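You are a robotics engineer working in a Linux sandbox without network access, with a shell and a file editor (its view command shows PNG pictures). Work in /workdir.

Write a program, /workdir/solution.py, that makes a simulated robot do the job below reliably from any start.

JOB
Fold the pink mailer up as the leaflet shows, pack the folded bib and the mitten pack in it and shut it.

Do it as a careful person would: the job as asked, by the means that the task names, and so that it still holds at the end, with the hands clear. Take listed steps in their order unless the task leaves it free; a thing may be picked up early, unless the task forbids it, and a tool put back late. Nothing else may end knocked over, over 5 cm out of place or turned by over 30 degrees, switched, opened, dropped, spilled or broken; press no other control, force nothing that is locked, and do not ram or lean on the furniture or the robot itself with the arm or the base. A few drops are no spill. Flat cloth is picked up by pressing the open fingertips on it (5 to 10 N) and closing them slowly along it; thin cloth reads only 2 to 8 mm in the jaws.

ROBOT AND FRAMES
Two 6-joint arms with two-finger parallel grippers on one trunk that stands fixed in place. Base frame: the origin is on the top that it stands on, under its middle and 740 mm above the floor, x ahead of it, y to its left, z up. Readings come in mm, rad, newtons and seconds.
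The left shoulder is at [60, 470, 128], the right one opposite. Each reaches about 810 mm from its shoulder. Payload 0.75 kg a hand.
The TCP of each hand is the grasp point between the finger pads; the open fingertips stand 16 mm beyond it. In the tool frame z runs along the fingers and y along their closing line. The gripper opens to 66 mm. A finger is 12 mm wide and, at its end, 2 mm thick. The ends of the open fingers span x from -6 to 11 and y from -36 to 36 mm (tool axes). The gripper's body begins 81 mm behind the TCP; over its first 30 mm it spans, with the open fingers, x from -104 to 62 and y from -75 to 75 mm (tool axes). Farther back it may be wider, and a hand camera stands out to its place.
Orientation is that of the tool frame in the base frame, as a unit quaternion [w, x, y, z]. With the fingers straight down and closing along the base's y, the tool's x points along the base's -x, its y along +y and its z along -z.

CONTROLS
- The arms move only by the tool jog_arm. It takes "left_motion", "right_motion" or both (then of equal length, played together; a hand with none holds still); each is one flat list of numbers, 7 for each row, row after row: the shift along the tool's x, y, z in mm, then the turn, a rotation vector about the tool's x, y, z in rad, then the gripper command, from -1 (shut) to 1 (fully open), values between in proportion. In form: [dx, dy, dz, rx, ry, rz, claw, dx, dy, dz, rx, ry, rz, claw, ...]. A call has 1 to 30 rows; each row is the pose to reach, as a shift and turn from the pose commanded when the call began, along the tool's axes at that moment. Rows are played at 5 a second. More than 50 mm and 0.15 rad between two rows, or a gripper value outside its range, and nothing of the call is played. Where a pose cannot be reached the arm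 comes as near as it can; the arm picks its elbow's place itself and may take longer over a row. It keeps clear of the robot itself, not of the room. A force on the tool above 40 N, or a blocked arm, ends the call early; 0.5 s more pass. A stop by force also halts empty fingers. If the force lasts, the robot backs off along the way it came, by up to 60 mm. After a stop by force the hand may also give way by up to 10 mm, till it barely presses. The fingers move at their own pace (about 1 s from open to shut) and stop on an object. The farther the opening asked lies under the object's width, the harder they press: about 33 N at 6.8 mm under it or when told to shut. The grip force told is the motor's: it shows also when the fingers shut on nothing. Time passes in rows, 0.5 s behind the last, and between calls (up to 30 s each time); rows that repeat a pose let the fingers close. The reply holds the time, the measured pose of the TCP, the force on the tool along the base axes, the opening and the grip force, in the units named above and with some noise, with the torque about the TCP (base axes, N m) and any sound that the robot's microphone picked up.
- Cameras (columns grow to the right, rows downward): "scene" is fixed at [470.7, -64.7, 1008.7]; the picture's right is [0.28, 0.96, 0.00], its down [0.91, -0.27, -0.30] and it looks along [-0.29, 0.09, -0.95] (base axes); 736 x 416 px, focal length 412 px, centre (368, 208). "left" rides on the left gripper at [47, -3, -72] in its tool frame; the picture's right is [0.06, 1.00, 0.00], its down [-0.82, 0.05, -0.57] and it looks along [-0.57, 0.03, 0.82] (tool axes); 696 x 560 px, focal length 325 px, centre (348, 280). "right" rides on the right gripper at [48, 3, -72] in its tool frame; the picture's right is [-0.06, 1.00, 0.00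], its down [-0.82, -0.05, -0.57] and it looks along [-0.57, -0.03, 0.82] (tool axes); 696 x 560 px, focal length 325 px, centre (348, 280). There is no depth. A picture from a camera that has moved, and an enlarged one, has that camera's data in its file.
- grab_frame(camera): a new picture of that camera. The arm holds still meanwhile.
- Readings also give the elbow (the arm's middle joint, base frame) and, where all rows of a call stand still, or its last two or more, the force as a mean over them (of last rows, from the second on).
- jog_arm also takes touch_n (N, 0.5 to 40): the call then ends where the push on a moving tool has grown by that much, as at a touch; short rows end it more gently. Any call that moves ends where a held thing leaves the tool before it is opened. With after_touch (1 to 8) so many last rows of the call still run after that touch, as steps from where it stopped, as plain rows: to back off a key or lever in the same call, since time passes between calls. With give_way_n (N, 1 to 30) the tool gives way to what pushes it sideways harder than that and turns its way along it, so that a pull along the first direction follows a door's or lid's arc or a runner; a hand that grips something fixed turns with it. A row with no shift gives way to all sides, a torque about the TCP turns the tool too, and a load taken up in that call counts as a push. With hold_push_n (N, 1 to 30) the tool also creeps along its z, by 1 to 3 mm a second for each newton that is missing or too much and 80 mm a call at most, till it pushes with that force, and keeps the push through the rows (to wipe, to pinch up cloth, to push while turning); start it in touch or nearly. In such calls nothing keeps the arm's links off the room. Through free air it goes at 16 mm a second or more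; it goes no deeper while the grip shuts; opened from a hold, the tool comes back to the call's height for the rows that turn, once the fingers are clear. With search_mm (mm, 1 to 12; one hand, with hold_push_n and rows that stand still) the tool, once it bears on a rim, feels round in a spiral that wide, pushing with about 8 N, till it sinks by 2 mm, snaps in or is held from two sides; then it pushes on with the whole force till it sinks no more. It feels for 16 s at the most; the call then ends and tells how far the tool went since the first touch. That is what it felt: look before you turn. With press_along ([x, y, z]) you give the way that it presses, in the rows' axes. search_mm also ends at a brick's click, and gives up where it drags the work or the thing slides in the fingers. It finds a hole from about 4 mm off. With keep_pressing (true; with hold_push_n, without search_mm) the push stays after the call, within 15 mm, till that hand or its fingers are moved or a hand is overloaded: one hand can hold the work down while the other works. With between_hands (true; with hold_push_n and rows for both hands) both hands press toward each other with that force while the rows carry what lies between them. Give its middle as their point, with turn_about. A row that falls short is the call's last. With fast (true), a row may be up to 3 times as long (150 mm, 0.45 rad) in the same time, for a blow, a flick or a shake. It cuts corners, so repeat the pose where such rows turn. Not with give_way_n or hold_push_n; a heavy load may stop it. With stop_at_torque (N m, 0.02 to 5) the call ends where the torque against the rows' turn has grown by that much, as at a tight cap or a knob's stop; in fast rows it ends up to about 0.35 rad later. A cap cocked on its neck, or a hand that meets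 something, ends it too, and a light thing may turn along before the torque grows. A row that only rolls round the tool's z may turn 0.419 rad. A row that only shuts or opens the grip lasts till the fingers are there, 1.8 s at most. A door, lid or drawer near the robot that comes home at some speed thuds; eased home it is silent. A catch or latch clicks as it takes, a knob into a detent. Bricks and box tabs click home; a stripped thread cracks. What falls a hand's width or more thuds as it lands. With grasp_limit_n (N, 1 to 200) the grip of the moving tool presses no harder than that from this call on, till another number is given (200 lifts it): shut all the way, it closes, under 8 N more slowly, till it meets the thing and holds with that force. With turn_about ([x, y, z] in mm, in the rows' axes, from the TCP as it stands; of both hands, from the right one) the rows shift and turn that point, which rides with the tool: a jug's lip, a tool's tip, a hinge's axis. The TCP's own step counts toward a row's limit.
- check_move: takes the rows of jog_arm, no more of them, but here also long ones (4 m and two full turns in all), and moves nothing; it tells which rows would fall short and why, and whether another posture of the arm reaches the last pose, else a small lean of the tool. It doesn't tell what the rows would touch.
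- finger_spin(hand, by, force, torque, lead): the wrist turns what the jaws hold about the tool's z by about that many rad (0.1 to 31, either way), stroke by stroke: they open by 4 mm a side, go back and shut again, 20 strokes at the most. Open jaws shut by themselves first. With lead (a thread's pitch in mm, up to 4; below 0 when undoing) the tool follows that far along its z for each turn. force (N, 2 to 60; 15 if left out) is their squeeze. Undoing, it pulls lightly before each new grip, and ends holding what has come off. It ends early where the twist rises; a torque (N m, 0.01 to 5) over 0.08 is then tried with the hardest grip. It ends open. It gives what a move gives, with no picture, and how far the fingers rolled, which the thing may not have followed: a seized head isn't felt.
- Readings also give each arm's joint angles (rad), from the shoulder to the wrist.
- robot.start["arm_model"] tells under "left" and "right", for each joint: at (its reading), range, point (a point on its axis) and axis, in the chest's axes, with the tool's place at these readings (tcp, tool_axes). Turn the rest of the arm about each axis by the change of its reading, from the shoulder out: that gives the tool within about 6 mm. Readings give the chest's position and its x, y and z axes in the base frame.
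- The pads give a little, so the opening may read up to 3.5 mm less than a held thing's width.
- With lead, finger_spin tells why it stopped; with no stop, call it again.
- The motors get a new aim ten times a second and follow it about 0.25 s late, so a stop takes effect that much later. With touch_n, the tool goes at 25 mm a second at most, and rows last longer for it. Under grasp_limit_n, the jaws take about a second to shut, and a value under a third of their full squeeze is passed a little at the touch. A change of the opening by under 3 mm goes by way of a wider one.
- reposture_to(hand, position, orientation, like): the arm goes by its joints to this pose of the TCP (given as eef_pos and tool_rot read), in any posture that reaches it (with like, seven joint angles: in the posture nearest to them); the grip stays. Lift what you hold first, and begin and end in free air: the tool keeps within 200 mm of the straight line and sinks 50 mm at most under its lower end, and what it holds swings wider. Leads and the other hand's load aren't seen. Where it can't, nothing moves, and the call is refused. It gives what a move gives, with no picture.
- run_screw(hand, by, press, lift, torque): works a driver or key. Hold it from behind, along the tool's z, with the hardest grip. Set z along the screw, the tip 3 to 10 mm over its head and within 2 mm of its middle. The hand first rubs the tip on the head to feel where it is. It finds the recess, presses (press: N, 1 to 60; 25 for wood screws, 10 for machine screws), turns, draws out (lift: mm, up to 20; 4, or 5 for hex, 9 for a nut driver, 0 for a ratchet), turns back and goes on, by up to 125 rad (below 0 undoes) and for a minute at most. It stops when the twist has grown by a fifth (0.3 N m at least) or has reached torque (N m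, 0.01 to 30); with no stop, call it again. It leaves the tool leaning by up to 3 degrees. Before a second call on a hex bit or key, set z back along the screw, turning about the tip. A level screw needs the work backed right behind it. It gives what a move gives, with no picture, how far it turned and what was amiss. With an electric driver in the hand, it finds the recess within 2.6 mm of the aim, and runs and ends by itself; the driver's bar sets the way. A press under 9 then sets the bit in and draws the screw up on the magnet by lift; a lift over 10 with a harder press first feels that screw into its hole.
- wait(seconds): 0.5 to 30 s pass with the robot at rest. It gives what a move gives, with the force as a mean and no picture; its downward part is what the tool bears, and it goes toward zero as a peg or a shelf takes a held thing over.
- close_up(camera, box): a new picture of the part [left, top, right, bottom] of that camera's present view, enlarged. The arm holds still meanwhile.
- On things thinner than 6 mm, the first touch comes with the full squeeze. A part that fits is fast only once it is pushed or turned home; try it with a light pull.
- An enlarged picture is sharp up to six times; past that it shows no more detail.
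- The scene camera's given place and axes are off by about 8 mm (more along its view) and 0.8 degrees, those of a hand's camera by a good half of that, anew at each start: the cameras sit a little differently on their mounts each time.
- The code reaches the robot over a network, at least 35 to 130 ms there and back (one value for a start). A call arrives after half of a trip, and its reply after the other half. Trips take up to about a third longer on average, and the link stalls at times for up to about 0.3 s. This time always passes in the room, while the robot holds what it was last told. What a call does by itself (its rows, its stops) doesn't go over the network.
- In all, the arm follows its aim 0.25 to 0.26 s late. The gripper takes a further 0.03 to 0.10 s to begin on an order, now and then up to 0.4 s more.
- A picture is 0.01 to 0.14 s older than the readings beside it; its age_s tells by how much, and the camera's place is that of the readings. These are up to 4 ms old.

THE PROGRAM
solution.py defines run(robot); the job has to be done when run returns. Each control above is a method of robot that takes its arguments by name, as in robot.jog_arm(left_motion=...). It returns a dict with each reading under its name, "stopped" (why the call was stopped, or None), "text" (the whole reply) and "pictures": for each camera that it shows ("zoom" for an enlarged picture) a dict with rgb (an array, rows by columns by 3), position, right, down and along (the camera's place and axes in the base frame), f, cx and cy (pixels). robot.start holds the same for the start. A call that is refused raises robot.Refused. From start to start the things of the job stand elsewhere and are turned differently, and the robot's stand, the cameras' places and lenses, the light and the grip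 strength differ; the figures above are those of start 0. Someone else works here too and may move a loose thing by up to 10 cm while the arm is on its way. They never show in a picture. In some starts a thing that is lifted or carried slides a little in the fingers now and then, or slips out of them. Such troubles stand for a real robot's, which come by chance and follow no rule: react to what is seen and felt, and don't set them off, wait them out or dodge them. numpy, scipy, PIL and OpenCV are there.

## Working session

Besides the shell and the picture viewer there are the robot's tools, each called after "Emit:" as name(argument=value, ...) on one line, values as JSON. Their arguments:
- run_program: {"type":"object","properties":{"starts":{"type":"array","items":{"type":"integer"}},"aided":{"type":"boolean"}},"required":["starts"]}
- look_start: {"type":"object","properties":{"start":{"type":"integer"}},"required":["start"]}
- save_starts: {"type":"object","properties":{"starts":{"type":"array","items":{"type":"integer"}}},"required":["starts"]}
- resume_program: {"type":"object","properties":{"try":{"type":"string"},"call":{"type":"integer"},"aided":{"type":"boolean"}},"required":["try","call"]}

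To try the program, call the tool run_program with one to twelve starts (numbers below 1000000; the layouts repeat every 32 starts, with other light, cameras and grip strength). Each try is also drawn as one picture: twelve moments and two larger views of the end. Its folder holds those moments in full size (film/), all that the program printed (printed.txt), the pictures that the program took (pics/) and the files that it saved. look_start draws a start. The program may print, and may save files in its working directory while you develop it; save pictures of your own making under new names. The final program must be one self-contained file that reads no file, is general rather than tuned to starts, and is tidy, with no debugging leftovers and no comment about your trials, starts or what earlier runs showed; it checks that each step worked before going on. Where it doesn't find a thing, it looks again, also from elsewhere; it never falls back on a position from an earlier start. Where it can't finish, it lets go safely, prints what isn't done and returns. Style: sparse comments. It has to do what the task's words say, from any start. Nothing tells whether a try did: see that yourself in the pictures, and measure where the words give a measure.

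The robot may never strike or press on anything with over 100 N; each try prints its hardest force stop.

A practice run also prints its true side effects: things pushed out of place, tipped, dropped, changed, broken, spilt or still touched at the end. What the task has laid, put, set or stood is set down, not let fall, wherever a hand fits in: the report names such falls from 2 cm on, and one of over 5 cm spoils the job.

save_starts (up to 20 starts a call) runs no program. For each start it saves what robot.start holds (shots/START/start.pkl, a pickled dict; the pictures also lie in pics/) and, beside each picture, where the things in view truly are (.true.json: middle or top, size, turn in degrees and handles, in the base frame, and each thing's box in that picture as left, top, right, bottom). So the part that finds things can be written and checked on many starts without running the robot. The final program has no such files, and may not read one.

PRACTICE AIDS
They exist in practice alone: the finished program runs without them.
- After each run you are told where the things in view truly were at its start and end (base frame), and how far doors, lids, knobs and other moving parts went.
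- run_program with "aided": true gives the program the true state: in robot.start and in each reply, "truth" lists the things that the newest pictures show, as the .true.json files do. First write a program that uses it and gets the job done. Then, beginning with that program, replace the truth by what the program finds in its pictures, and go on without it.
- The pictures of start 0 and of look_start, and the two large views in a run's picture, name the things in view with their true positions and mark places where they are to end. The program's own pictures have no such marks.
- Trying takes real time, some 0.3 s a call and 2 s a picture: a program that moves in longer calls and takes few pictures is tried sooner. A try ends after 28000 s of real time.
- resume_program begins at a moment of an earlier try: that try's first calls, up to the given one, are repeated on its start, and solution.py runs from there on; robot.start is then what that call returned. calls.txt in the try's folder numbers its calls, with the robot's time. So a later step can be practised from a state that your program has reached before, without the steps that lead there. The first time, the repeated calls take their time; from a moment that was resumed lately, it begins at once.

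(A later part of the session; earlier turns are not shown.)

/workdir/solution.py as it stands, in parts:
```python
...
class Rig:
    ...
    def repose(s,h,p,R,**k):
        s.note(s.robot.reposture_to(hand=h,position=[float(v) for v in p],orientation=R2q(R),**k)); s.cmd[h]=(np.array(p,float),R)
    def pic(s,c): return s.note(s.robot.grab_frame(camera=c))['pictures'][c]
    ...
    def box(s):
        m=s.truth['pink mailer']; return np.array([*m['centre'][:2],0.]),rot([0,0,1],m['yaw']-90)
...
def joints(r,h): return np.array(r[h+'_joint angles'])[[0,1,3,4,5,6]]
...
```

```bash
cd /workdir; mkdir -p src; cat > src/a_geom.py <<'E'
import cv2
import numpy as np
from scipy.optimize import least_squares
from scipy.spatial.transform import Rotation

X, Y, Z = np.eye(3)
HANDS = ("left", "right")
SIDE = {"left": 1, "right": -1}


class Failed(Exception):
    pass


def vec(*v):
    return np.array(v, float)


def unit(v):
    v = np.asarray(v, float)
    return v / np.linalg.norm(v)


def expm(w):
    return cv2.Rodrigues(np.asarray(w, float).reshape(3, 1))[0]


def logm(R):
    w = 0.5 * vec(R[2, 1] - R[1, 2], R[0, 2] - R[2, 0], R[1, 0] - R[0, 1])
    s, c = np.linalg.norm(w), (np.trace(R) - 1) / 2
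    if c < -0.9:
        return Rotation.from_matrix(R).as_rotvec()
    return w * (np.arctan2(s, c) / s) if s > 1e-9 else w


def rot(axis, degrees):
    return expm(unit(axis) * np.radians(degrees))


def sind(a):
    return np.sin(np.radians(a))


def cosd(a):
    return np.cos(np.radians(a))


def pose(R=np.eye(3), p=(0, 0, 0)):
    T = np.eye(4)
    T[:3, :3], T[:3, 3] = R, p
    return T


def inv(T):
    return pose(T[:3, :3].T, -T[:3, :3].T @ T[:3, 3])


def apply(T, P):
    return np.asarray(P, float) @ T[:3, :3].T + T[:3, 3]


def twist(x):
    """Pose from a shift (mm) and a turn (degrees)."""
    return pose(expm(np.radians(x[3:6])), x[:3])


def flat(x, y, yaw):
    return pose(rot(Z, yaw), (x, y, 0))


def yaw_of(T):
    return np.degrees(np.arctan2(T[1, 0], T[0, 0]))


def frame(z, x):
    z, x = unit(z), np.asarray(x, float)
    x = unit(x - z * (x @ z))
    return np.c_[x, np.cross(z, x), z]


def orthonormal(M):
    u, _, v = np.linalg.svd(M)
    return u @ v


def blend(A, B, t):
    R = A[:3, :3] @ expm(t * logm(A[:3, :3].T @ B[:3, :3]))
    return pose(R, A[:3, 3] + t * (B[:3, 3] - A[:3, 3]))


def apart(A, B):
    return np.linalg.norm(A[:3, 3] - B[:3, 3]), np.linalg.norm(logm(A[:3, :3].T @ B[:3, :3]))
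E
cat > src/b_arm.py <<'E'


# ---------------------------------------------------------------- arms

TIP = vec(2.5, 0, 17.0)  # middle of the fingertips in the tool frame
TURNING = [0, 1, 3, 4, 5, 6]


class Arm:
    """Kinematics of one arm, with its calibration and its lag behind the command."""

    def __init__(self, hand, start):
        model, chest = start["arm_model"][hand], np.array(start["chest position"])
        self.hand, self.side = hand, SIDE[hand]
        self.zero = np.array(model["at"])[TURNING]
        self.limits = np.array(model["range"])[TURNING]
        self.points = np.array(model["point"])[TURNING] + chest
        self.axes = np.array([unit(model["axis"][i]) for i in TURNING])
        self.home = pose(orthonormal(np.array(model["tool_axes"]).T), model["tcp"] + chest)
        self.set_errors(np.zeros(17))
        self.sag = np.radians([0, 0.03, 0.03, 0.3, 0.3, 0])
        self.friction = np.radians([0.25, 0.5, 0.38, 0.1, 0.1, 0.28])
        self.bias, self.heading, self.lags = np.zeros(6), np.zeros(6), []
        self.read(start)
        self.command, self.aim, self.grip = self.reading, self.q, 1.0

    def set_errors(self, x):
        """Foot pose (6), joint offsets (5) and camera mount (6)."""
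        foot = pose(p=self.points[0])
        self.errors = x
        self.foot = foot @ twist(x[:6]) @ inv(foot)
        self.offsets = np.radians(np.r_[0, x[6:11]])
        self.mount = twist(x[11:17])

    def chain(self, q):
        R, t, points, axes = np.eye(3), np.zeros(3), [], []
        for point, axis, angle in zip(self.points, self.axes, q - self.zero):
            points.append(R @ point + t)
            axes.append(R @ axis)
            R = R @ expm(axis * angle)
            t = points[-1] - R @ point
        return pose(R, t) @ self.home, np.array(points), np.array(axes)

    def nominal(self, q):
        return self.chain(q)[0]

    def inverse(self, T, q):
        weight = vec(1, 1, 1, 200, 200, 200)
        for _ in range(50):
            now, points, axes = self.chain(q)
            e = np.r_[T[:3, 3] - now[:3, 3], logm(T[:3, :3] @ now[:3, :3].T)] * weight
            if np.linalg.norm(e) < 0.03:
                break
            J = np.c_[np.cross(axes, now[:3, 3] - points), axes].T * weight[:, None]
            d = np.linalg.solve(J.T @ J + 30 * np.eye(6), J.T @ e)
            q = np.clip(q + d * min(1, 0.3 / abs(d).max()), *self.limits.T)
        return q, np.linalg.norm(e)

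    def tip_at(self, q):
        return self.foot @ self.nominal(q + self.offsets) @ pose(p=TIP)

    def solve(self, T, q=None):
        """Joint readings that put the fingertips truly at T, and the miss."""
        seed = (self.aim if q is None else q) + self.offsets
        q, miss = self.inverse(inv(self.foot) @ T @ pose(p=-TIP), seed)
        return q - self.offsets, miss

    def correction(self, q):
        return self.foot @ self.nominal(q + self.offsets) @ inv(self.nominal(q))

    @property
    def tip(self):
        return self.tip_at(self.q)

    @property
    def target(self):
        return self.tip_at(self.aim)

    def read(self, reply):
        w, x, y, z = reply[self.hand + "_tool_rot"]
        self.reading = pose(Rotation.from_quat([x, y, z, w]).as_matrix(), reply[self.hand + "_eef_pos"])
        self.q = self.inverse(self.reading, np.array(reply[self.hand + "_joint angles"])[TURNING])[0]
        self.opening = reply[self.hand + "_grip_width"]
        self.force = np.array(reply[self.hand + "_wrist_force"])

    def gravity(self, q):
        T, points, axes = self.chain(q)
        masses = [(1, (points[1] + points[2]) / 2, 1.4), (2, (points[2] + points[4]) / 2, 1.0),
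                  (3, points[4], 0.45), (5, T[:3, 3] - 115 * T[:3, 2], 1.0)]
        torque = np.zeros(6)
        for last, centre, mass in masses:
            lever = (centre - points[:last + 1]) * mass * 9.81e-3
            torque[:last + 1] += axes[:last + 1, 1] * lever[:, 0] - axes[:last + 1, 0] * lever[:, 1]
        return torque

    def lag(self, q, heading):
        return self.sag * self.gravity(q) - self.friction * heading + self.bias

    def lag_now(self):
        return self.q - self.inverse(self.command, self.q)[0]

    def learn_lag(self):
        """Fit sag and friction to the lags seen after moves through free air."""
        self.lags.append((self.gravity(self.q), self.heading.copy(), self.lag_now()))
        torque, heading, lag = map(np.array, zip(*self.lags[-40:]))
        for j in range(6):
            use = abs(heading[:, j]) > 0.99
            A = np.r_[np.c_[torque[use, j], -heading[use, j], np.ones(use.sum())], np.diag([0.3, 0.5, 1.0])]
            b = np.r_[lag[use, j], 0.3 * self.sag[j], 0.5 * self.friction[j], 0]
            self.sag[j], self.friction[j], self.bias[j] = np.linalg.lstsq(A, b, rcond=None)[0]

    def row(self, q, grip):
        """Take q as the next aim and give the commanded pose that leads there."""
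        self.heading = np.clip(self.heading + (q - self.aim) / np.radians(0.08), -1, 1)
        self.aim, self.grip = q, grip
        return self.nominal(np.clip(q - self.lag(q, self.heading), *self.limits.T))


class Rig:
    """Moves both hands along true fingertip poses."""

    def __init__(self, robot):
        self.robot = robot
        self.arms = {hand: Arm(hand, robot.start) for hand in HANDS}
        self.reply = robot.start

    def __getitem__(self, hand):
        return self.arms[hand]

    def take(self, reply):
        self.reply = reply
        for arm in self.arms.values():
            arm.read(reply)

    def picture(self, camera, box=None):
        if box is None:
            return self.robot.grab_frame(camera=camera)["pictures"][camera]
        return self.robot.close_up(camera=camera, box=[int(v) for v in box])["pictures"]["zoom"]

    def play(self, tracks, hold=1, **options):
        """Run lists of (joints, grip); tells whether they ran to their end."""
        count = max(map(len, tracks.values())) + hold
        for first in range(0, count, 30):
            motions, last = {}, {}
            for hand, track in tracks.items():
                arm, rows = self[hand], []
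                for i in range(first, min(count, first + 30)):
                    q, grip = track[min(i, len(track) - 1)]
                    last[hand] = arm.row(q, grip)
                    step = inv(arm.command) @ last[hand]
                    rows += [*step[:3, 3], *logm(step[:3, :3]), grip]
                motions[hand + "_motion"] = [float(v) for v in rows]
            self.take(self.robot.jog_arm(**motions, **options))
            for hand in tracks:
                self[hand].command = last[hand]
            if self.reply["stopped"]:
                for hand in tracks:
                    arm = self[hand]
                    arm.command, arm.aim, arm.heading = arm.reading, arm.q, np.zeros(6)
                return False
        return True

    def move(self, paths, speed=100, grips=None, hold=1, **options):
        """Straight lines through the given fingertip poses, at speed mm/s."""
        tracks = {hand: [] for hand in paths}
        now = {hand: (self[hand].target, self[hand].aim) for hand in paths}
        turn = min(0.11, 0.02 + speed / 900)
        for i in range(max(map(len, paths.values()))):
            goal = {hand: path[min(i, len(path) - 1)] for hand, path in paths.items()}
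            gaps = [apart(now[hand][0], goal[hand]) for hand in paths]
            count = int(max(max(d / (speed / 5), a / turn) for d, a in gaps) + 0.99) or 1
            for hand in paths:
                T, q = now[hand]
                for k in range(1, count + 1):
                    q, miss = self[hand].solve(blend(T, goal[hand], k / count), q)
                    if miss > 3:
                        raise Failed(f"the {hand} hand cannot reach {np.round(goal[hand][:3, 3])}")
                    tracks[hand].append((q, (grips or {}).get(hand, self[hand].grip)))
                now[hand] = goal[hand], q
        return self.play(tracks, hold, **options)

    def swing(self, goals, grips=None):
        """Through free air, by the joints."""
        count = 1
        for hand, q in goals.items():
            arm = self[hand]
            way = [arm.nominal(arm.aim + (q - arm.aim) * t) for t in np.linspace(0, 1, 9)]
            for A, B in zip(way, way[1:]):
                d, a = apart(A, B)
                count = max(count, int(8 * max(d / 36, a / 0.115)) + 1)
        shares = np.r_[np.arange(1, count) / count, 1 - 0.3 / count, 1]
        done = self.play({hand: [(self[hand].aim + (q - self[hand].aim) * t, (grips or {}).get(hand, self[hand].grip))
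                                 for t in shares] for hand, q in goals.items()}, hold=2)
        if not done:
            raise Failed("an arm was stopped on its way")
        for hand in goals:
            self[hand].learn_lag()

    def settle(self, *hands, within=0.6, tries=3):
        """In free air, take out what is left between aim and place."""
        for _ in range(tries):
            off = [hand for hand in hands if apart(self[hand].tip, self[hand].target)[0] > within]
            if not off:
                return
            for hand in off:
                arm = self[hand]
                arm.bias += (arm.lag_now() - arm.lag(arm.q, arm.heading)) * abs(arm.heading) * 0.8
                error = arm.aim - arm.q
                arm.heading = np.where(abs(error) > np.radians(0.06), np.sign(error), arm.heading * 0.5)
            self.play({hand: [(self[hand].aim, self[hand].grip)] for hand in off})
E
cat > src/c_vision.py <<'E'


# ---------------------------------------------------------------- pictures

CARD = 3.0
# Half of the blank's outline; x runs from the lid to the front wall, y across.
OUTLINE = [
    [(106.3, 0), (107.5, 5.4), (112, 9.4), (117.2, 11), (117.2, 85), (115, 86.5), (113.5, 110), (99.2, 135),
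     (61.6, 135), (57.7, 131)],
    [(55.5, 138), (55.5, 152)], [(51.2, 153), (48.3, 219.7), (39.2, 219.7)], [(17.4, 219.7), (0, 219.7)],
    [(0, 219.7), (-17.4, 219.7)], [(-39.2, 219.7), (-48.3, 219.7), (-51.2, 153)], [(-55.5, 152), (-55.5, 138)],
    [(-57.7, 131), (-61.6, 135), (-99.3, 135), (-113.6, 110.5), (-115.2, 86.5)],
    [(-121.6, 86), (-125, 95), (-131, 104), (-140.4, 113.8), (-151, 122.6), (-164.8, 131.5), (-197, 131.7),
     (-216.3, 78.5)],
    [(-223.3, 73), (-257, 72.8), (-266, 71), (-274, 66), (-278, 59.5), (-279.7, 52), (-279.7, 0)]]
SLOTS = [[(x + 11.3 * s, 82.2 - 2.3 * s), (x - 11.3 * s, 82.2 - 2.3 * s)] for x in (-28.4, 28.4) for s in (1, -1)]
FINGER_CORNERS = vec((7.7, -33.6, 17.5), (-2.6, -33.6, 17.3), (7.7, 33.6, 17.5), (-2.6, 33.6, 17.3))


def edge_samples(lines, step=4.0):
    """Points along both halves of the given lines, with their outward normals."""
    points, normals = [], []
    for line in lines:
        for a, b in zip(vec(*line), vec(*line[1:])):
            length = np.linalg.norm(b - a)
            count = int(length / step) if length > 5 else 0
            for side in (1, -1):
                for k in range(count):
                    x, y = a + (b - a) * (k + 0.5) / count
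                    points.append((x, y * side, CARD))
                    normals.append(((b - a)[1] / length, -(b - a)[0] / length * side, 0))
    return vec(*points), vec(*normals)


BLANK_EDGES = edge_samples(OUTLINE + SLOTS)


def camera_pose(picture):
    return pose(orthonormal(np.c_[picture["right"], picture["down"], picture["along"]]), picture["position"])


def pixels(picture, P):
    """Pixels of points given in the camera's axes."""
    return P[..., :2] / np.maximum(P[..., 2:], 1) * picture["f"] + (picture["cx"], picture["cy"])


def on_plane(picture, camera, uv, height):
    uv = np.asarray(uv, float)
    rays = np.c_[(uv - (picture["cx"], picture["cy"])) / picture["f"], np.ones(len(uv))] @ camera[:3, :3].T
    return camera[:3, 3] + rays * ((height - camera[2, 3]) / np.minimum(rays[:, 2], -0.05))[:, None]


def sample(image, uv):
    return cv2.remap(image, (uv[..., 0] - 0.5).astype("f4"), (uv[..., 1] - 0.5).astype("f4"), cv2.INTER_LINEAR,
                     borderMode=cv2.BORDER_REPLICATE)


def magenta(rgb):
    r, g, b = np.moveaxis(rgb.astype("f4"), 2, 0)
    return r + b - 2 * g


def pink_mask(rgb):
    smooth = cv2.GaussianBlur(rgb, (0, 0), 1.0)
    share = magenta(smooth) / (smooth.sum(2) + 40.0)
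    return share > max(0.06, 0.5 * np.percentile(share, 99.5))


def find_blank(picture, camera):
    """Rough pose of the flat blank, by trying all turns of its shape on the pink area."""
    scale, half = 4.0, 200
    grid = (np.dstack(np.meshgrid(*[np.arange(-half, half)] * 2, indexing="ij")) * scale)
    ground = np.dstack([grid, np.full(grid.shape[:2], CARD)])
    uv = pixels(picture, apply(inv(camera), ground))
    pink = sample(pink_mask(picture["rgb"]).astype("f4"), uv)
    bright = sample(picture["rgb"].max(2).astype("f4"), uv)
    seen = (uv > 0).all(2) & (uv < picture["rgb"].shape[1::-1]).all(2) & (bright > 0.4 * np.median(bright[pink > 0.5]))
    score = ((2 * pink - 1) * seen).astype("f4")
    half_outline = vec(*[p for line in OUTLINE for p in line])
    shape = np.r_[half_outline, half_outline[::-1] * (1, -1)]
    best = (-np.inf,)
    for yaw in range(-180, 180, 3):
        template = np.zeros((151, 151), "f4")
        corners = shape @ rot(Z, yaw)[:2, :2].T / scale + 75
        cv2.fillPoly(template, [np.round(corners[:, ::-1]).astype("i4")], 1.0)
        _, value, _, (j, i) = cv2.minMaxLoc(cv2.matchTemplate(score, template, cv2.TM_CCORR))
        best = max(best, (value / template.sum(), (i + 75 - half) * scale, (j + 75 - half) * scale, yaw))
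    return flat(*best[1:]), best[0]


def fit_blank(picture, guess, reaches=(40, 30, 22, 15, 10, 7, 5, 4, 3, 3), edges=BLANK_EDGES):
    """Pose of the flat blank in the camera's axes, the middle of what was seen, and the share of edges found."""
    colour, bright = magenta(picture["rgb"]), picture["rgb"].max(2).astype("f4")
    level, dark, T = np.percentile(colour, 97), 0.33 * np.percentile(bright, 90), guess
    for reach in reaches:
        P, N = apply(T, edges[0]), edges[1] @ T[:3, :3].T
        uv = pixels(picture, P)
        inside = (P[:, 2] > 30) & (uv > 4).all(1) & (uv < vec(*colour.shape[::-1]) - 4).all(1)
        if inside.sum() < 30:
            return guess, guess[:3, 3], 0.0
        P, N, uv = P[inside], N[inside], uv[inside]
        n = (pixels(picture, P + 0.1 * np.cross(T[:3, 2], N)) - uv)[:, ::-1] * (1, -1)
        n *= (np.sign(((pixels(picture, P + 0.1 * N) - uv) * n).sum(1)) / np.linalg.norm(n, axis=1))[:, None]
        steps = np.arange(-reach - 1, reach + 1.01, 0.5)
        profile = sample(cv2.GaussianBlur(colour, (0, 0), max(0.8, reach / 12)), uv[:, None] + steps[:, None] * n[:, None])
        fall, steps = profile[:, :-2] - profile[:, 2:], steps[1:-1]
        k = np.clip((fall * np.exp(-0.5 * (steps / reach) ** 2)).argmax(1), 1, len(steps) - 2)
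        a, b, c = (fall[np.arange(len(k)), k + d] for d in (-1, 0, 1))
        shift = steps[k] + 0.25 * np.clip((a - c) / np.minimum(a - 2 * b + c, -1e-6), -2, 2)
        beyond = sample(bright, (uv + (shift + 9)[:, None] * n)[:, None])[:, 0]
        good = (b > 0.1 * level / max(1, reach / 10)) & (beyond > dark)
        if good.sum() < 30:
            return guess, guess[:3, 3], 0.0
        P, n, shift = P[good], n[good], shift[good]
        pull = np.c_[n, -(n * P[:, :2]).sum(1) / P[:, 2]] * picture["f"] / P[:, 2:]
        middle, x = P.mean(0), np.zeros(6)
        J = np.c_[pull, np.cross(P - middle, pull)]
        for _ in range(6):
            rest = shift - J @ x
            spread = max(0.35, 1.5 * np.median(abs(rest)))
            w = 1 / (1 + (rest / spread / 1.5) ** 2) ** 2 / spread ** 2
            x = np.linalg.solve(J.T @ (J * w[:, None]) + np.diag([0.01] * 3 + [300] * 3), J.T @ (w * shift))
        T = pose(expm(x[3:]), middle + x[:3]) @ pose(p=-middle) @ T
    return T, middle, (abs(shift - J @ x) < 1).sum() / inside.sum()


def find_finger_corners(pictures):
    """The two inner corners of each open fingertip, in pixels."""
    stack = np.sort([cv2.GaussianBlur(p["rgb"][..., 0].astype("f4"), (0, 0), 0.7) for p in pictures], axis=0)
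    light = stack[-max(1, len(pictures) // 3):].mean(0)
    width = light.shape[1]
    dark = light < 0.5 * (np.median(light[150:280, 300:400]) + np.percentile(light[280:420], 10))
    labels = cv2.connectedComponents(cv2.morphologyEx(dark.astype("u1"), cv2.MORPH_OPEN, np.ones((3, 3))))[1]

    def edge(a, b, outward):
        shares, steps = np.linspace(0, 1, 14), np.arange(-7, 7.01, 0.25)
        for _ in range(2):
            n = unit(b - a)[::-1] * (1, -1)
            n *= np.sign(n @ outward)
            rise = np.diff(sample(light, (a + shares[:, None] * (b - a))[:, None] + steps[:, None] * n), axis=1)
            rise = np.maximum(rise - 0.5 * rise.max(1, keepdims=True), 1e-9)
            slope, level = np.polyfit(shares, rise @ (steps[1:] - 0.125) / rise.sum(1), 1)
            a, b = a + level * n, b + (level + slope) * n
        return np.cross([*a, 1], [*b, 1])

    corners = []
    for side, columns in ((-1, slice(120, width // 2)), (1, slice(width // 2, width - 120))):
        part = np.zeros_like(labels)
        part[130:340, columns] = labels[130:340, columns]
        points = np.argwhere(part == np.bincount(part[part > 0]).argmax())[:, ::-1] + 0.5
        a = points[(points @ (0.6 * side, 0.8)).argmin()]
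        near = points[np.linalg.norm(points - a, axis=1) < 60]
        b = near[(near @ (0.99 * side, 0.13)).argmin()]
        end = edge(a + 0.2 * (b - a), a + 0.8 * (b - a), (-side, 0))
        for flank in (edge(a + (12 * side, 2), a + (45 * side, 11), (0, -1)),
                      edge(b + (3 * side, 7), b + (18 * side, 42), (-side, 0))):
            crossing = np.cross(end, flank)
            corners.append(crossing[:2] / crossing[2])
    return vec(*corners)
E
cat > src/d_calib.py <<'E'


# ---------------------------------------------------------------- calibration

DOWN = frame(-Z, -X)
CAMERA = vec(47, 0, -72) - TIP
ERROR_SPREAD = vec(4, 4, 5, 0.8, 0.8, 2, 1.5, 1.5, 4, 2, 3, 6, 6, 6, 0.5, 0.5, 0.5)


def leaning(azimuth, lean, roll=0):
    """Fingers leaning from the vertical toward an azimuth; at roll 0 the camera rides on the upper side."""
    return rot(Z, azimuth) @ rot(Y, -lean) @ frame(-Z, X) @ rot(Z, roll)


def parked(arm):
    return arm.solve(pose(DOWN, (290, 400 * arm.side, 230)), arm.zero)[0]


def viewpoints(arm, blank, count):
    """Reachable views of the blank whose joint angles differ as much as they can."""
    rng, found = np.random.default_rng(0), []
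    for _ in range(600):
        R = leaning(arm.side * rng.uniform(-165, -15), rng.uniform(0, 55), rng.uniform(-180, 180))
        sight = R @ unit((-0.45, 0, 0.9))
        spot = apply(blank, (rng.uniform(-20, 30), arm.side * rng.uniform(-10, 70), 0))
        tip = spot - sight * rng.uniform(190, 290) - R @ CAMERA
        if sight[2] > -0.65 or tip[2] < 70 or min(np.hypot(*(tip - k * R[:, 2])[:2]) for k in (0, 110, 220)) < 170:
            continue
        q, miss = arm.solve(pose(R, tip), parked(arm))
        if miss < 1 and abs(q[3]) < 1.2 and 0.45 < q[2] and 0.45 < q[4] < 2.1 and abs(q[5]) < 2.8:
            found.append(q)
        if len(found) == 50:
            break
    if len(found) < count:
        raise Failed("the mailer lies out of the hands' sight")
    found, weight = vec(*found), vec(3, 2, 1.5, 2, 2, 0.6)
    chosen = [found[np.linalg.norm((found - found.mean(0)) * weight, axis=1).argmin()]]
    while len(chosen) < count:
        gaps = np.linalg.norm((found[:, None] - chosen) * weight, axis=2).min(1)
        chosen.append(found[gaps.argmax()])
    return sorted(chosen, key=lambda q: q[5])


def solve_errors(rig, views, corners, blank):
    """Errors of both arms and the blank's pose, from views of the blank and of the fingertips."""
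    def residuals(x):
        out = [x[:34] / np.tile(ERROR_SPREAD, 2) * 0.35]
        sheet = blank @ flat(*x[34:])
        for i, hand in enumerate(HANDS):
            arm = rig[hand]
            arm.set_errors(x[17 * i:17 * i + 17])
            for view in views[hand]:
                camera = arm.correction(view["q"]) @ camera_pose(view["picture"]) @ arm.mount
                error = inv(view["blank"] @ inv(sheet) @ camera)
                out += [apply(error, view["middle"]) - view["middle"], np.degrees(logm(error[:3, :3])) * 4]
            if hand in corners:
                seat, picture, seen = corners[hand]
                out.append(1.5 * (pixels(picture, apply(inv(seat @ arm.mount), FINGER_CORNERS)) - seen).ravel())
        return np.concatenate(out)

    fit = least_squares(residuals, np.r_[rig["left"].errors, rig["right"].errors, 0, 0, 0], max_nfev=8)
    return blank @ flat(*fit.x[34:]), np.sqrt(np.mean(residuals(fit.x)[34:] ** 2))


def calibrate(rig, blank, count=8):
    views, corners = {hand: [] for hand in HANDS}, {}
    for hand in HANDS:
        arm, offset = rig[hand], np.eye(4)
        for q in viewpoints(arm, blank, count):
            rig.swing({hand: q})
            picture = rig.picture(hand)
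            camera = arm.correction(arm.q) @ camera_pose(picture) @ arm.mount
            rough, _ = find_blank(picture, camera)
            fits = [fit_blank(picture, inv(camera) @ guess) for guess in (offset @ blank, rough)]
            seen, middle, share = max(fits, key=lambda fit: fit[2])
            if share > 0.5:
                views[hand].append(dict(q=arm.q, picture=picture, blank=seen, middle=middle,
                                        seat=inv(arm.reading) @ camera_pose(picture)))
                offset = camera @ seen @ inv(blank)
        rig.swing({hand: parked(arm)})
        seats = np.mean([view["seat"] for view in views[hand]], axis=0)
        corners[hand] = (pose(orthonormal(seats[:3, :3]), seats[:3, 3]), picture,
                         find_finger_corners([view["picture"] for view in views[hand]]))
    blank, rest = solve_errors(rig, views, corners, blank)
    print("calibrated", [len(v) for v in views.values()], round(rest, 2))
    return blank
E
cat > dev/dbg.py <<'E'


# ---- development helpers
import pickle, os
np.set_printoptions(precision=1, suppress=True, linewidth=200)
TRUTH = {}
SEEN = set()
def short(n): return n.replace('pink mailer ', '').replace('right ', 'R').replace('left ', 'L').replace(' wall', '').replace('wall ', '').replace(' ', '_')
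class Spy:
    def __init__(s, robot): s._r = robot; s.start = robot.start; s.Refused = robot.Refused; s.calls = 0; s.note(robot.start)
    def note(s, r):
        if 'truth' in r:
            SEEN.clear()
            for t in r['truth']: TRUTH[short(t['name'])] = t; SEEN.add(short(t['name']))
        if r.get('stopped'): print('   STOP', r['stopped'][:150])
        extra = [l[:160] for l in r['text'].split('\n') if 'left_eef_pos' in r and not l.startswith(('clock', 'left_', 'right_', 'chest', 'left joints', 'right joints', 'stop'))]
        if extra: print('   TXT', extra)
        return r
    def __getattr__(s, n):
        def f(**k): s.calls += 1; return s.note(getattr(s._r, n)(**k))
        return f
def true_box():
    m = TRUTH['pink_mailer']; return flat(*m['centre'][:2], m['yaw'] - 90)
def angles():
    m = TRUTH.get('pink_mailer')
    if not m: return ''
    return f"box {m['centre']} {m['yaw']-90:.0f} t{m['tilt']} " + ' '.join(f"{n}{'' if n in SEEN else '?'}={t['now']:.0f}" for n, t in sorted(TRUTH.items()) if abs(t.get('now', 0)) > 0.4)
def show(rig, tag, box, *hands):
    o = f"#{rig.robot.calls} {tag}"
    for h in hands:
        a = rig[h]; T = inv(box) @ a.tip; G = inv(box) @ a.target
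        o += f" | {h[0]} {T[:3,3]} e{T[:3,3]-G[:3,3]} F{box[:3,:3].T@a.force} w{a.opening:.0f}"
    print(o, '|', angles())
def save(rig, name, **more):
    pickle.dump(dict(more, arms=rig.arms if False else {h: {k: v for k, v in vars(a).items()} for h, a in rig.arms.items()}), open(name + '.pkl', 'wb'))
    print('saved', name, 'at call', rig.robot.calls)
def restore(robot, blob):
    d = pickle.loads(blob); rig = Rig.__new__(Rig); rig.robot = robot; rig.reply = robot.start; rig.arms = {}
    for h, v in d['arms'].items():
        a = Arm.__new__(Arm); vars(a).update(v); rig.arms[h] = a
    return rig, d
E
cat > dev/mk.sh <<'E'
#!/bin/bash
# mk.sh experiment.py [state.pkl]
cd /workdir
cat src/[a-y]_*.py dev/dbg.py > solution.py
if [ -n "$2" ]; then python3 -c "import sys;print('BLOB =',repr(open('$2','rb').read()))" >> solution.py; fi
cat $1 >> solution.py
python3 -m py_compile solution.py
E
cat > dev/e4.py <<'E'
def run(robot):
    robot=Spy(robot); rig=Rig(robot)
    rig.swing({h:parked(rig[h]) for h in HANDS})
    pic=rig.picture('scene'); blank,sc=find_blank(pic,camera_pose(pic)); print(blank[:2,3],yaw_of(blank),sc)
    blank=calibrate(rig,blank); print(blank[:2,3],yaw_of(blank),angles())
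    for h in HANDS: print(rig[h].errors,np.degrees(rig[h].sag)*10,np.degrees(rig[h].friction)*10,np.degrees(rig[h].bias)*10)
    save(rig,'cal',blank=blank)
    for h in HANDS:
        s=SIDE[h]; a=rig[h]
        for R in (leaning(-90*s,10,90*s),leaning(-90*s,45,0)):
            T=lambda *p: blank@pose(R,p)
            rig.swing({h:a.solve(T(0,30*s,60))[0]},grips={h:-1}); show(rig,'swing',blank,h); rig.settle(h); show(rig,'settle',blank,h)
            rig.move({h:[T(0,30*s,12)]},speed=50); show(rig,'z12',blank,h); rig.settle(h); show(rig,'settle',blank,h)
            for z in (6,4,2,0,-3):
                rig.move({h:[T(0,30*s,z)]},speed=15); show(rig,f'z{z}',blank,h)
            rig.move({h:[T(0,30*s,60)]},speed=50); show(rig,'up',blank,h)
        rig.swing({h:parked(a)})
E
dev/mk.sh dev/e4.py
```

```text
(no output)
```

Emit:
run_program(starts=[4], aided=true)

```text
start 4: the program ran to its end; ended at 184 s after 93 calls; force stops 0; side effects: none; picture: runs/008_start4/film.png
truly, at the start (base frame, mm): pink mailer middle [192.0, -13.0, 2.0], turned 92.0 degrees; folded bib middle [209.0, -343.0, 9.0], turned 83.0 degrees; pink mailer inside top [188.0, -13.0, 3.0], turned 92.0 degrees; mitten pack middle [263.0, 398.0, 9.0], turned 37.0 degrees; pink mailer left front ear middle [280.0, -119.0, 2.0], turned to -0.0 degrees (shut 90.0, open 0.0); pink mailer front wall middle [277.0, -10.0, 2.0], turned to 0.0 degrees (shut 90.0, open 0.0); pink mailer left outer wall middle [197.0, -133.0, 2.0], turned to -0.0 degrees (shut 90.0, open 0.0); pink mailer left wall top middle [198.0, -168.0, 2.0], turned to 0.0 degrees (shut 90.0, open 0.0); pink mailer left inner wall middle [199.0, -202.0, 2.0], turned to 0.0 degrees (shut 90.0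, open 0.0); pink mailer right front ear middle [272.0, 99.0, 2.0], turned to -0.0 degrees (shut 90.0, open 0.0); pink mailer right wall top middle [186.0, 141.0, 2.0], turned to 0.0 degrees (shut 90.0, open 0.0); pink mailer right outer wall middle [188.0, 107.0, 2.0], turned to -0.0 degrees (shut 90.0, open 0.0); pink mailer right inner wall middle [185.0, 176.0, 2.0], turned to 0.0 degrees (shut 90.0, open 0.0); pink mailer left back ear middle [112.0, -125.0, 2.0], turned to 0.0 degrees (shut 90.0, open 0.0); pink mailer back wall middle [107.0, -17.0, 2.0], turned to -0.0 degrees (shut 90.0, open 0.0); pink mailer right back ear middle [104.0, 92.0, 2.0], turned to 0.0 degrees (shut 90.0, open 0.0)
truly, at the end (base frame, mm): pink mailer middle [192.0, -13.0, 2.0], turned 92.0 degrees; folded bib middle [209.0, -343.0, 9.0], turned 83.0 degrees; pink mailer inside top [188.0, -13.0, 3.0], turned 92.0 degrees; mitten pack middle [263.0, 398.0, 9.0], turned 37.0 degrees; pink mailer left inner wall middle [200.0, -202.0, 2.0], turned to -0.0 degrees (shut 90.0, open 0.0); pink mailer left wall top middle [198.0, -167.0, 2.0], turned to -0.0 degrees (shut 90.0, open 0.0); pink mailer right inner wall middle [185.0, 176.0, 2.0], turned to -0.0 degrees (shut 90.0, open 0.0); pink mailer left front ear middle [281.0, -118.0, 2.0], turned to 0.0 degrees (shut 90.0, open 0.0); pink mailer left outer wall middle [197.0, -132.0, 2.0], turned to 0.0 degrees (shut 90.0, open 0.0); pink mailer right wall top middle [186.0, 142.0, 2.0], turned to -0.0 degrees (shut 90.0, open 0.0); pink mailer right front ear middle [272.0, 99.0, 2.0], turned to 0.0 degrees (shut 90.0, open 0.0); pink mailer right outer wall middle [188.0, 107.0, 2.0], turned to 0.0 degrees (shut 90.0, open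 0.0); pink mailer left back ear middle [113.0, -125.0, 2.0], turned to 0.0 degrees (shut 90.0, open 0.0); pink mailer right back ear middle [104.0, 93.0, 2.0], turned to 0.0 degrees (shut 90.0, open 0.0)
truly, parts that move: pink mailer left front ear turns from 90 (shut) to 0 (open) degrees: -0 at the start, -0 to -0 on the way, 0 at the end; pink mailer front wall turns from 90 (shut) to 0 (open) degrees: 0 at the start, 0 to 0 on the way, 0 at the end; pink mailer left outer wall turns from 90 (shut) to 0 (open) degrees: -0 at the start, -0 to -0 on the way, 0 at the end; pink mailer left wall top turns from 90 (shut) to 0 (open) degrees: 0 at the start, 0 to 0 on the way, -0 at the end; pink mailer left inner wall turns from 90 (shut) to 0 (open) degrees: 0 at the start, 0 to 0 on the way, -0 at the end; pink mailer right front ear turns from 90 (shut) to 0 (open) degrees: -0 at the start, -0 to -0 on the way, 0 at the end; pink mailer right wall top turns from 90 (shut) to 0 (open) degrees: 0 at the start, 0 to 0 on the way, -0 at the end; pink mailer right outer wall turns from 90 (shut) to 0 (open) degrees: -0 at the start, -0 to -0 on the way, 0 at the end
-1.1  2.2] F[-0.3 -0.4  4. ] w0 | box [192.0, -13.0, 2.0] 2 t0 
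#60 z2 | l [ 0.1 28.4  6.2] e[ 0.1 -1.6  4.2] F[-0.9 -0.9  4.5] w0 | box [192.0, -13.0, 2.0] 2 t0 
#61 z0 | l [ 0.4 27.2  6.1] e[ 0.4 -2.8  6.1] F[-0.9 -0.1  6.3] w0 | box [192.0, -13.0, 2.0] 2 t0 
#62 z-3 | l [ 0.9 25.9  6. ] e[ 0.9 -4.1  9. ] F[-0.1  0.1  7.7] w0 | box [192.0, -13.0, 2.0] 2 t0 
#63 up | l [ 0.2 33.1 55.1] e[ 0.2  3.1 -4.9] F[ 0.5 -0.5 -3.1] w0 | box [192.0, -13.0, 2.0] 2 t0 
#65 swing | r [ -1.6 -31.1  60.1] e[-1.6 -1.1  0.1] F[-2.4 -4.4 -0.4] w0 | box [192.0, -13.0, 2.0] 2 t0 
#68 settle | r [  2.5 -28.9  60.3] e[2.5 1.1 0.3] F[2.  4.7 0. ] w0 | box [192.0, -13.0, 2.0] 2 t0 
#69 z12 | r [ -0.6 -26.9  13.8] e[-0.6  3.1  1.8] F[0.2 1.9 1.9] w0 | box [192.0, -13.0, 2.0] 2 t0 
#72 settle | r [  2.8 -29.7  12. ] e[ 2.8  0.3 -0. ] F[1.9 4.  0.8] w0 | box [192.0, -13.0, 2.0] 2 t0 
#73 z6 | r [  1.1 -30.6   5.2] e[ 1.1 -0.6 -0.8] F[-0.2  0.1  2.8] w0 | box [192.0, -13.0, 2.0] 2 t0 
#74 z4 | r [  1.3 -30.5   3. ] e[ 1.3 -0.5 -1. ] F[ 0.3 -1.5  0.6] w0 | box [192.0, -13.0, 2.0] 2 t0 
#75 z2 | r [ -0.3 -29.    2.5] e[-0.3  1.   0.5] F[0.  0.  3.1] w0 | box [192.0, -13.0, 2.0] 2 t0 
#76 z0 | r [ -0.2 -28.5   2.3] e[-0.2  1.5  2.3] F[-0.1 -0.5  7.3] w0 | box [192.0, -13.0, 2.0] 2 t0 
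#77 z-3 | r [ -0.3 -27.9   2. ] e[-0.3  2.1  5. ] F[-1.9 -4.5 14. ] w0 | box [192.0, -12.0, 2.0] 2 t0 
#78 up | r [  1.9 -32.8  54.9] e[ 1.9 -2.8 -5.1] F[ 0.   0.2 -3.2] w0 | box [192.0, -13.0, 2.0] 2 t0 
#79 swing | r [  0.5 -29.6  59. ] e[ 0.5  0.4 -1. ] F[ 2.2  4.5 -0.9] w0 | box [192.0, -13.0, 2.0] 2 t0 
#82 settle | r [ -0.3 -31.3  58.7] e[-0.3 -1.3 -1.3] F[-0.1  0.2 -2.2] w0 | box [192.0, -13.0, 2.0] 2 t0 
#83 z12 | r [  1.6 -29.3  13.5] e[1.6 0.7 1.5] F[0.6 0.8 2.4] w0 | box [192.0, -13.0, 2.0] 2 t0 
#86 settle | r [ -0.2 -30.2  11.7] e[-0.2 -0.2 -0.3] F[-0.9 -1.8  0.4] w0 | box [192.0, -13.0, 2.0] 2 t0 
#87 z6 | r [ -0.2 -28.7   7.4] e[-0.2  1.3  1.4] F[-1.   0.1  3.2] w0 | box [192.0, -13.0, 2.0] 2 t0 
#88 z4 | r [  0.2 -28.2   6.1] e[0.2 1.8 2.1] F[ 0.3 -0.1  2.6] w0 | box [192.0, -13.0, 2.0] 2 t0 
#89 z2 | r [ -0.7 -27.3   6. ] e[-0.7  2.7  4. ] F[-2.  -0.8  5.6] w0 | box [192.0, -13.0, 2.0] 2 t0 
#90 z0 | r [ -1.  -26.3   5.7] e[-1.   3.7  5.7] F[-1.6 -1.7  7.6] w0 | box [192.0, -13.0, 2.0] 2 t0 
#91 z-3 | r [  1.  -25.1   5.9] e[1.  4.9 8.9] F[-0.6 -2.6  8.8] w0 | box [192.0, -13.0, 2.0] 2 t0 
#92 up | r [ -0.9 -31.1  57.9] e[-0.9 -1.1 -2.1] F[ 0.3  0.7 -3.1] w0 | box [192.0, -13.0, 2.0] 2 t0
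```

```bash
cd /workdir; cut -c1-200 $(ls -d runs/* | tail -1)/printed.txt | sed 's/| box.*//' | head -32
```

```text
[184.  -4.] 3.0000000000000004 0.8158932
calibrated [8, 8] 0.29
[189.1 -13. ] 2.2305003871433327 box [192.0, -13.0, 2.0] 2 t0 
[ 0.1 -1.6  0.3  0.3  0.4 -0.4 -0.3 -0.1 -1.7  1.3  0.7  0.8 -0.8  1.2 -0.1 -0.3 -0.3] [  0.    0.1   0.3 -13.7  -0.8  -0.2] [ 2.1  3.2  2.5  1.6 -0.  -1.3] [-0.8 -1.   0.  -3.9 -0.2 -1.7]
[-0.1  1.6  0.9 -0.1 -0.7  0.8  0.5  0.4 -2.  -0.4 -0.   5.2 -1.2 -0.5  0.5 -0.6  0.2] [  0.    0.4   0.2 -24.4   0.    0.4] [ 1.5  4.5  2.1  5.3  1.5 -0.3] [-0.3 -2.9 -0.3 -6.5 -0.2  0.2]
saved cal at call 36
#37 swing | l [ 0.2 30.5 61. ] e[0.2 0.5 1. ] F[-0.7  5.9  0.1] w0 
#40 settle | l [-1.4 31.1 59.2] e[-1.4  1.1 -0.8] F[-0.9  0.2 -0.4] w0 
#41 z12 | l [-1.  30.1 13.5] e[-1.   0.1  1.5] F[-0.  -0.8  2.1] w0 
#44 settle | l [ 1.1 30.8 10.6] e[ 1.1  0.8 -1.4] F[ 0.8 -0.7 -1. ] w0 
#45 z6 | l [ 1.9 29.2  8.1] e[ 1.9 -0.8  2.1] F[-0.1 -0.6  2.1] w0 
#46 z4 | l [ 1.7 29.5  5.6] e[ 1.7 -0.5  1.6] F[-0.6 -0.1  2. ] w0 
#47 z2 | l [ 2.1 29.6  3.3] e[ 2.1 -0.4  1.3] F[-0.2  0.5  2.8] w0 
#48 z0 | l [ 1.9 29.6  2.5] e[ 1.9 -0.4  2.5] F[0.5 0.1 3.1] w0 
#49 z-3 | l [ 1.9 29.5  2.4] e[ 1.9 -0.5  5.4] F[-0.6  4.4  9.7] w0 
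#50 up | l [ 0.6 32.4 54.2] e[ 0.6  2.4 -5.8] F[-0.8  1.  -2.9] w0 
#51 swing | l [ 1.2 29.4 57.9] e[ 1.2 -0.6 -2.1] F[ 1.8 -5.2 -2.1] w0 
#54 settle | l [ 0.1 30.  60. ] e[ 0.1 -0.  -0. ] F[-0.  -0.1 -0.4] w0 
#55 z12 | l [ 2.  27.1 16.1] e[ 2.  -2.9  4.1] F[-0.5 -0.1  0.7] w0 
#57 settle | l [-0.3 30.2 12.2] e[-0.3  0.2  0.2] F[-0.9  1.4  1.5] w0 
#58 z6 | l [ 0.5 29.5  6.9] e[ 0.5 -0.5  0.9] F[ 0.1 -0.8  1.4] w0 
#59 z4 | l [ 0.6 28.9  6.2] e[ 0.6 -1.1  2.2] F[-0.3 -0.4  4. ] w0 
#60 z2 | l [ 0.1 28.4  6.2] e[ 0.1 -1.6  4.2] F[-0.9 -0.9  4.5] w0 
#61 z0 | l [ 0.4 27.2  6.1] e[ 0.4 -2.8  6.1] F[-0.9 -0.1  6.3] w0 
#62 z-3 | l [ 0.9 25.9  6. ] e[ 0.9 -4.1  9. ] F[-0.1  0.1  7.7] w0 
#63 up | l [ 0.2 33.1 55.1] e[ 0.2  3.1 -4.9] F[ 0.5 -0.5 -3.1] w0 
#65 swing | r [ -1.6 -31.1  60.1] e[-1.6 -1.1  0.1] F[-2.4 -4.4 -0.4] w0 
#68 settle | r [  2.5 -28.9  60.3] e[2.5 1.1 0.3] F[2.  4.7 0. ] w0 
#69 z12 | r [ -0.6 -26.9  13.8] e[-0.6  3.1  1.8] F[0.2 1.9 1.9] w0 
#72 settle | r [  2.8 -29.7  12. ] e[ 2.8  0.3 -0. ] F[1.9 4.  0.8] w0 
#73 z6 | r [  1.1 -30.6   5.2] e[ 1.1 -0.6 -0.8] F[-0.2  0.1  2.8] w0 
#74 z4 | r [  1.3 -30.5   3. ] e[ 1.3 -0.5 -1. ] F[ 0.3 -1.5  0.6] w0 
```

```bash
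cd /workdir; cat > dev/e5.py <<'E'
def run(robot):
    robot=Spy(robot); rig,d=restore(robot,BLOB); blank=d['blank']
    for h in HANDS: rig[h].friction=np.radians([.25,.55,.4,.15,.1,.2]); rig[h].sag[3]=0; rig[h].bias[3]=0
    L,Rr=rig['left'],rig['right']
    H=lambda *p: blank@pose(leaning(90,25,90),p)
    Rl=leaning(-90,55,-90); low=-34*np.sign(Rl[2,1])
    T=lambda *p: blank@pose(Rl,vec(*p)-Rl@vec(0,low,0))
    rig.swing({'right':Rr.solve(H(0,-20,40))[0],'left':L.solve(T(0,232,40))[0]},grips={'right':-1})
    rig.move({'right':[H(0,-20,8)],'left':[T(0,232,8)]},speed=50)
    rig.move({'right':[H(0,-20,-6)],'left':[T(0,232,-2)]},speed=15); 
    def sh(tag):
        print(tag,(inv(blank)@L.tip@vec(0,low,0,1))[:3],blank[:3,:3].T@L.force,angles())
    show(rig,'down',blank,'right'); sh('down')
    for y in (222,219,217,215):
        rig.move({'left':[T(0,y,-2)]},speed=15); sh(y)
    for y,z in((215,4),(215,10),(214,20),(211,30),(207,40),(195,60),(180,75)):
        rig.move({'left':[T(0,y,z)]},speed=20); sh((y,z))
        if z in(20,60): rig.picture('left')
    rig.move({'left':[T(0,240,75)]},speed=40); sh('back'); rig.picture('left')
    for i in range(2): robot.wait(seconds=3); sh('wait')
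E
dev/mk.sh dev/e5.py runs/008_start4/cal.pkl
```

```text
(no output)
```

Emit:
resume_program(try="008_start4", call=36, aided=true)

```text
start 4: the program crashed; ended at 102 s after 2 calls; force stops 0; side effects: none; picture: runs/009_start4/film.png
truly, at the start (base frame, mm): pink mailer middle [192.0, -13.0, 2.0], turned 92.0 degrees; folded bib middle [209.0, -343.0, 9.0], turned 83.0 degrees; pink mailer inside top [188.0, -13.0, 3.0], turned 92.0 degrees; mitten pack middle [263.0, 398.0, 9.0], turned 37.0 degrees; pink mailer left front ear middle [280.0, -119.0, 2.0], turned to -0.0 degrees (shut 90.0, open 0.0); pink mailer front wall middle [277.0, -10.0, 2.0], turned to 0.0 degrees (shut 90.0, open 0.0); pink mailer left outer wall middle [197.0, -133.0, 2.0], turned to -0.0 degrees (shut 90.0, open 0.0); pink mailer left wall top middle [198.0, -168.0, 2.0], turned to 0.0 degrees (shut 90.0, open 0.0); pink mailer left inner wall middle [199.0, -202.0, 2.0], turned to 0.0 degrees (shut 90.0, open 0.0); pink mailer right front ear middle [272.0, 99.0, 2.0], turned to -0.0 degrees (shut 90.0, open 0.0); pink mailer right wall top middle [186.0, 141.0, 2.0], turned to 0.0 degrees (shut 90.0, open 0.0); pink mailer right outer wall middle [188.0, 107.0, 2.0], turned to -0.0 degrees (shut 90.0, open 0.0); pink mailer right inner wall middle [185.0, 176.0, 2.0], turned to 0.0 degrees (shut 90.0, open 0.0); pink mailer left back ear middle [112.0, -125.0, 2.0], turned to 0.0 degrees (shut 90.0, open 0.0); pink mailer back wall middle [107.0, -17.0, 2.0], turned to -0.0 degrees (shut 90.0, open 0.0); pink mailer right back ear middle [104.0, 92.0, 2.0], turned to 0.0 degrees (shut 90.0, open 0.0)
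truly, at the end (base frame, mm): pink mailer middle [192.0, -13.0, 2.0], turned 92.0 degrees; folded bib middle [209.0, -343.0, 9.0], turned 83.0 degrees; pink mailer inside top [188.0, -13.0, 3.0], turned 92.0 degrees; mitten pack middle [263.0, 398.0, 9.0], turned 37.0 degrees; pink mailer right inner wall middle [185.0, 176.0, 2.0], turned to 0.0 degrees (shut 90.0, open 0.0); pink mailer back wall middle [107.0, -17.0, 2.0], turned to -0.0 degrees (shut 90.0, open 0.0); pink mailer right wall top middle [186.0, 141.0, 2.0], turned to 0.0 degrees (shut 90.0, open 0.0); pink mailer front wall middle [277.0, -10.0, 2.0], turned to 0.0 degrees (shut 90.0, open 0.0); pink mailer left outer wall middle [197.0, -133.0, 2.0], turned to -0.0 degrees (shut 90.0, open 0.0); pink mailer left back ear middle [112.0, -125.0, 2.0], turned to 0.0 degrees (shut 90.0, open 0.0); pink mailer right outer wall middle [188.0, 107.0, 2.0], turned to -0.0 degrees (shut 90.0, open 0.0); pink mailer left front ear middle [280.0, -119.0, 2.0], turned to -0.0 degrees (shut 90.0, open 0.0); pink mailer left wall top middle [198.0, -168.0, 2.0], turned to 0.0 degrees (shut 90.0, open 0.0); pink mailer right back ear middle [104.0, 92.0, 2.0], turned to 0.0 degrees (shut 90.0, open 0.0); pink mailer right front ear middle [272.0, 99.0, 2.0], turned to -0.0 degrees (shut 90.0, open 0.0); pink mailer left inner wall middle [199.0, -202.0, 2.0], turned to 0.0 degrees (shut 90.0, open 0.0)
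truly, parts that move: pink mailer left front ear turns from 90 (shut) to 0 (open) degrees: -0 at the start, -0 to -0 on the way, -0 at the end; pink mailer front wall turns from 90 (shut) to 0 (open) degrees: 0 at the start, 0 to 0 on the way, 0 at the end; pink mailer left outer wall turns from 90 (shut) to 0 (open) degrees: -0 at the start, -0 to -0 on the way, -0 at the end; pink mailer left wall top turns from 90 (shut) to 0 (open) degrees: 0 at the start, 0 to 0 on the way, 0 at the end; pink mailer left inner wall turns from 90 (shut) to 0 (open) degrees: 0 at the start, 0 to 0 on the way, 0 at the end; pink mailer right front ear turns from 90 (shut) to 0 (open) degrees: -0 at the start, -0 to -0 on the way, -0 at the end; pink mailer right wall top turns from 90 (shut) to 0 (open) degrees: 0 at the start, 0 to 0 on the way, 0 at the end; pink mailer right outer wall turns from 90 (shut) to 0 (open) degrees: -0 at the start, -0 to -0 on the way, -0 at the end
Traceback (most recent call last):
  File "solution.py", line 598, in run
    rig.move({'right':[H(0,-20,8)],'left':[T(0,232,8)]},speed=50)
    ~~~~~~~~^^^^^^^^^^^^^^^^^^^^^^^^^^^^^^^^^^^^^^^^^^^^^^^^^^^^^
  File "solution.py", line 269, in move
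    raise Failed(f"the {hand} hand cannot reach {np.round(goal[hand][:3, 3])}")
<run_path>.Failed: the right hand cannot reach [190. -33.   8.]
```

```bash
cd /workdir; cat > dev/dry.py <<'E'
# kinematic dry run of solution.py (needs a BLOB state)
import runpy,sys,io,contextlib,numpy as np,pickle,traceback
G=runpy.run_path('/workdir/solution.py'); g=G['run'].__globals__
class Refused(Exception): pass
class Fake:
    Refused=Refused
    def __init__(s):
        d=pickle.loads(G['BLOB']); s.cmd={h:v['command'].copy() for h,v in d['arms'].items()}; s.t=0
        s.arms={}
        for h,v in d['arms'].items():
            a=G['Arm'].__new__(G['Arm']); vars(a).update(v); s.arms[h]=a
        s.q={h:a.q for h,a in s.arms.items()}; s.g={h:a.grip for h,a in s.arms.items()}; s.start=s.reply(); s.n=0
    def reply(s):
        r={'stopped':None,'text':'','clock':s.t,'pictures':{k:None for k in('left','right','scene','zoom')}}
        for h,a in s.arms.items():
            s.q[h]=a.inverse(s.cmd[h],s.q[h])[0]; T=a.nominal(s.q[h]+a.lag(s.q[h],a.heading*0)); x,y,z,w=G['Rotation'].from_matrix(T[:3,:3]).as_quat()
            r.update({h+'_eef_pos':T[:3,3],h+'_tool_rot':[w,x,y,z],h+'_joint angles':np.insert(s.q[h],2,0),h+'_grip_width':33*(1+s.g[h]),h+'_wrist_force':[0,0,0]})
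        return r
    def jog_arm(s,**k):
        s.n+=1
        for h in s.cmd:
            m=k.get(h+'_motion')
            if m is None: continue
            m=np.array(m).reshape(-1,7); prev=np.eye(4); f=3 if k.get('fast') else 1
            for r in m:
                T=G['pose'](G['expm'](r[3:6]),r[:3]); dd,aa=G['apart'](prev,T); prev=T
                if dd>50*f or aa>.15*f: raise Refused(f'row too long {dd} {aa}')
                s.q[h]=s.arms[h].inverse(s.cmd[h]@T,s.q[h])[0]
            s.cmd[h]=s.cmd[h]@T; s.g[h]=m[-1,6]
        s.t+=len(m)*.2+.6
        return s.reply()
    def wait(s,seconds): s.t+=seconds; return s.reply()
    def grab_frame(s,camera): return s.reply()
    def close_up(s,**k): return s.reply()
f=Fake(); o=io.StringIO(); import os; os.chdir('/tmp')
try:
    with contextlib.redirect_stdout(o): G['run'](f)
    print('dry ok',f.n,'moves',round(f.t),'s')
except Exception: print(o.getvalue()[-400:]); print(traceback.format_exc()[-700:])
if len(sys.argv)>1: print(o.getvalue())
E
sed -i 's/leaning(90,25,90)/leaning(90,25,-90)/; s/leaning(-90,55,-90)/leaning(-90,55,90)/' dev/e5.py; dev/mk.sh dev/e5.py runs/008_start4/cal.pkl; python3 dev/dry.py
```

```text
   TXT ['']
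   TXT ['']
   TXT ['']
   TXT ['']
#3 down | r [ -1.8 -21.2  -9.7] e[-1.8 -1.1 -3.7] F[0. 0. 0.] w0 | 
down [ -2.  232.9  -3.5] [0. 0. 0.] 

{'left':[T(0,y,-2)]},speed=15); sh(y)
    ~~~~~~~~^^^^^^^^^^^^^^^^^^^^^^^^^^^^^^^
  File "/workdir/solution.py", line 272, in move
    return self.play(tracks, hold, **options)
           ~~~~~~~~~^^^^^^^^^^^^^^^^^^^^^^^^^
  File "/workdir/solution.py", line 245, in play
    self.take(self.robot.jog_arm(**motions, **options))
              ~~~~~~~~~~~~~~~~~~^^^^^^^^^^^^^^^^^^^^^^
  File "/workdir/solution.py", line 567, in f
    def f(**k): s.calls += 1; return s.note(getattr(s._r, n)(**k))
                                            ~~~~~~~~~~~~~~~~^^^^^
  File "/workdir/dev/dry.py", line 30, in jog_arm
    s.t+=len(m)*.2+.6
         ~~~^^^
TypeError: object of type 'NoneType' has no len()
```

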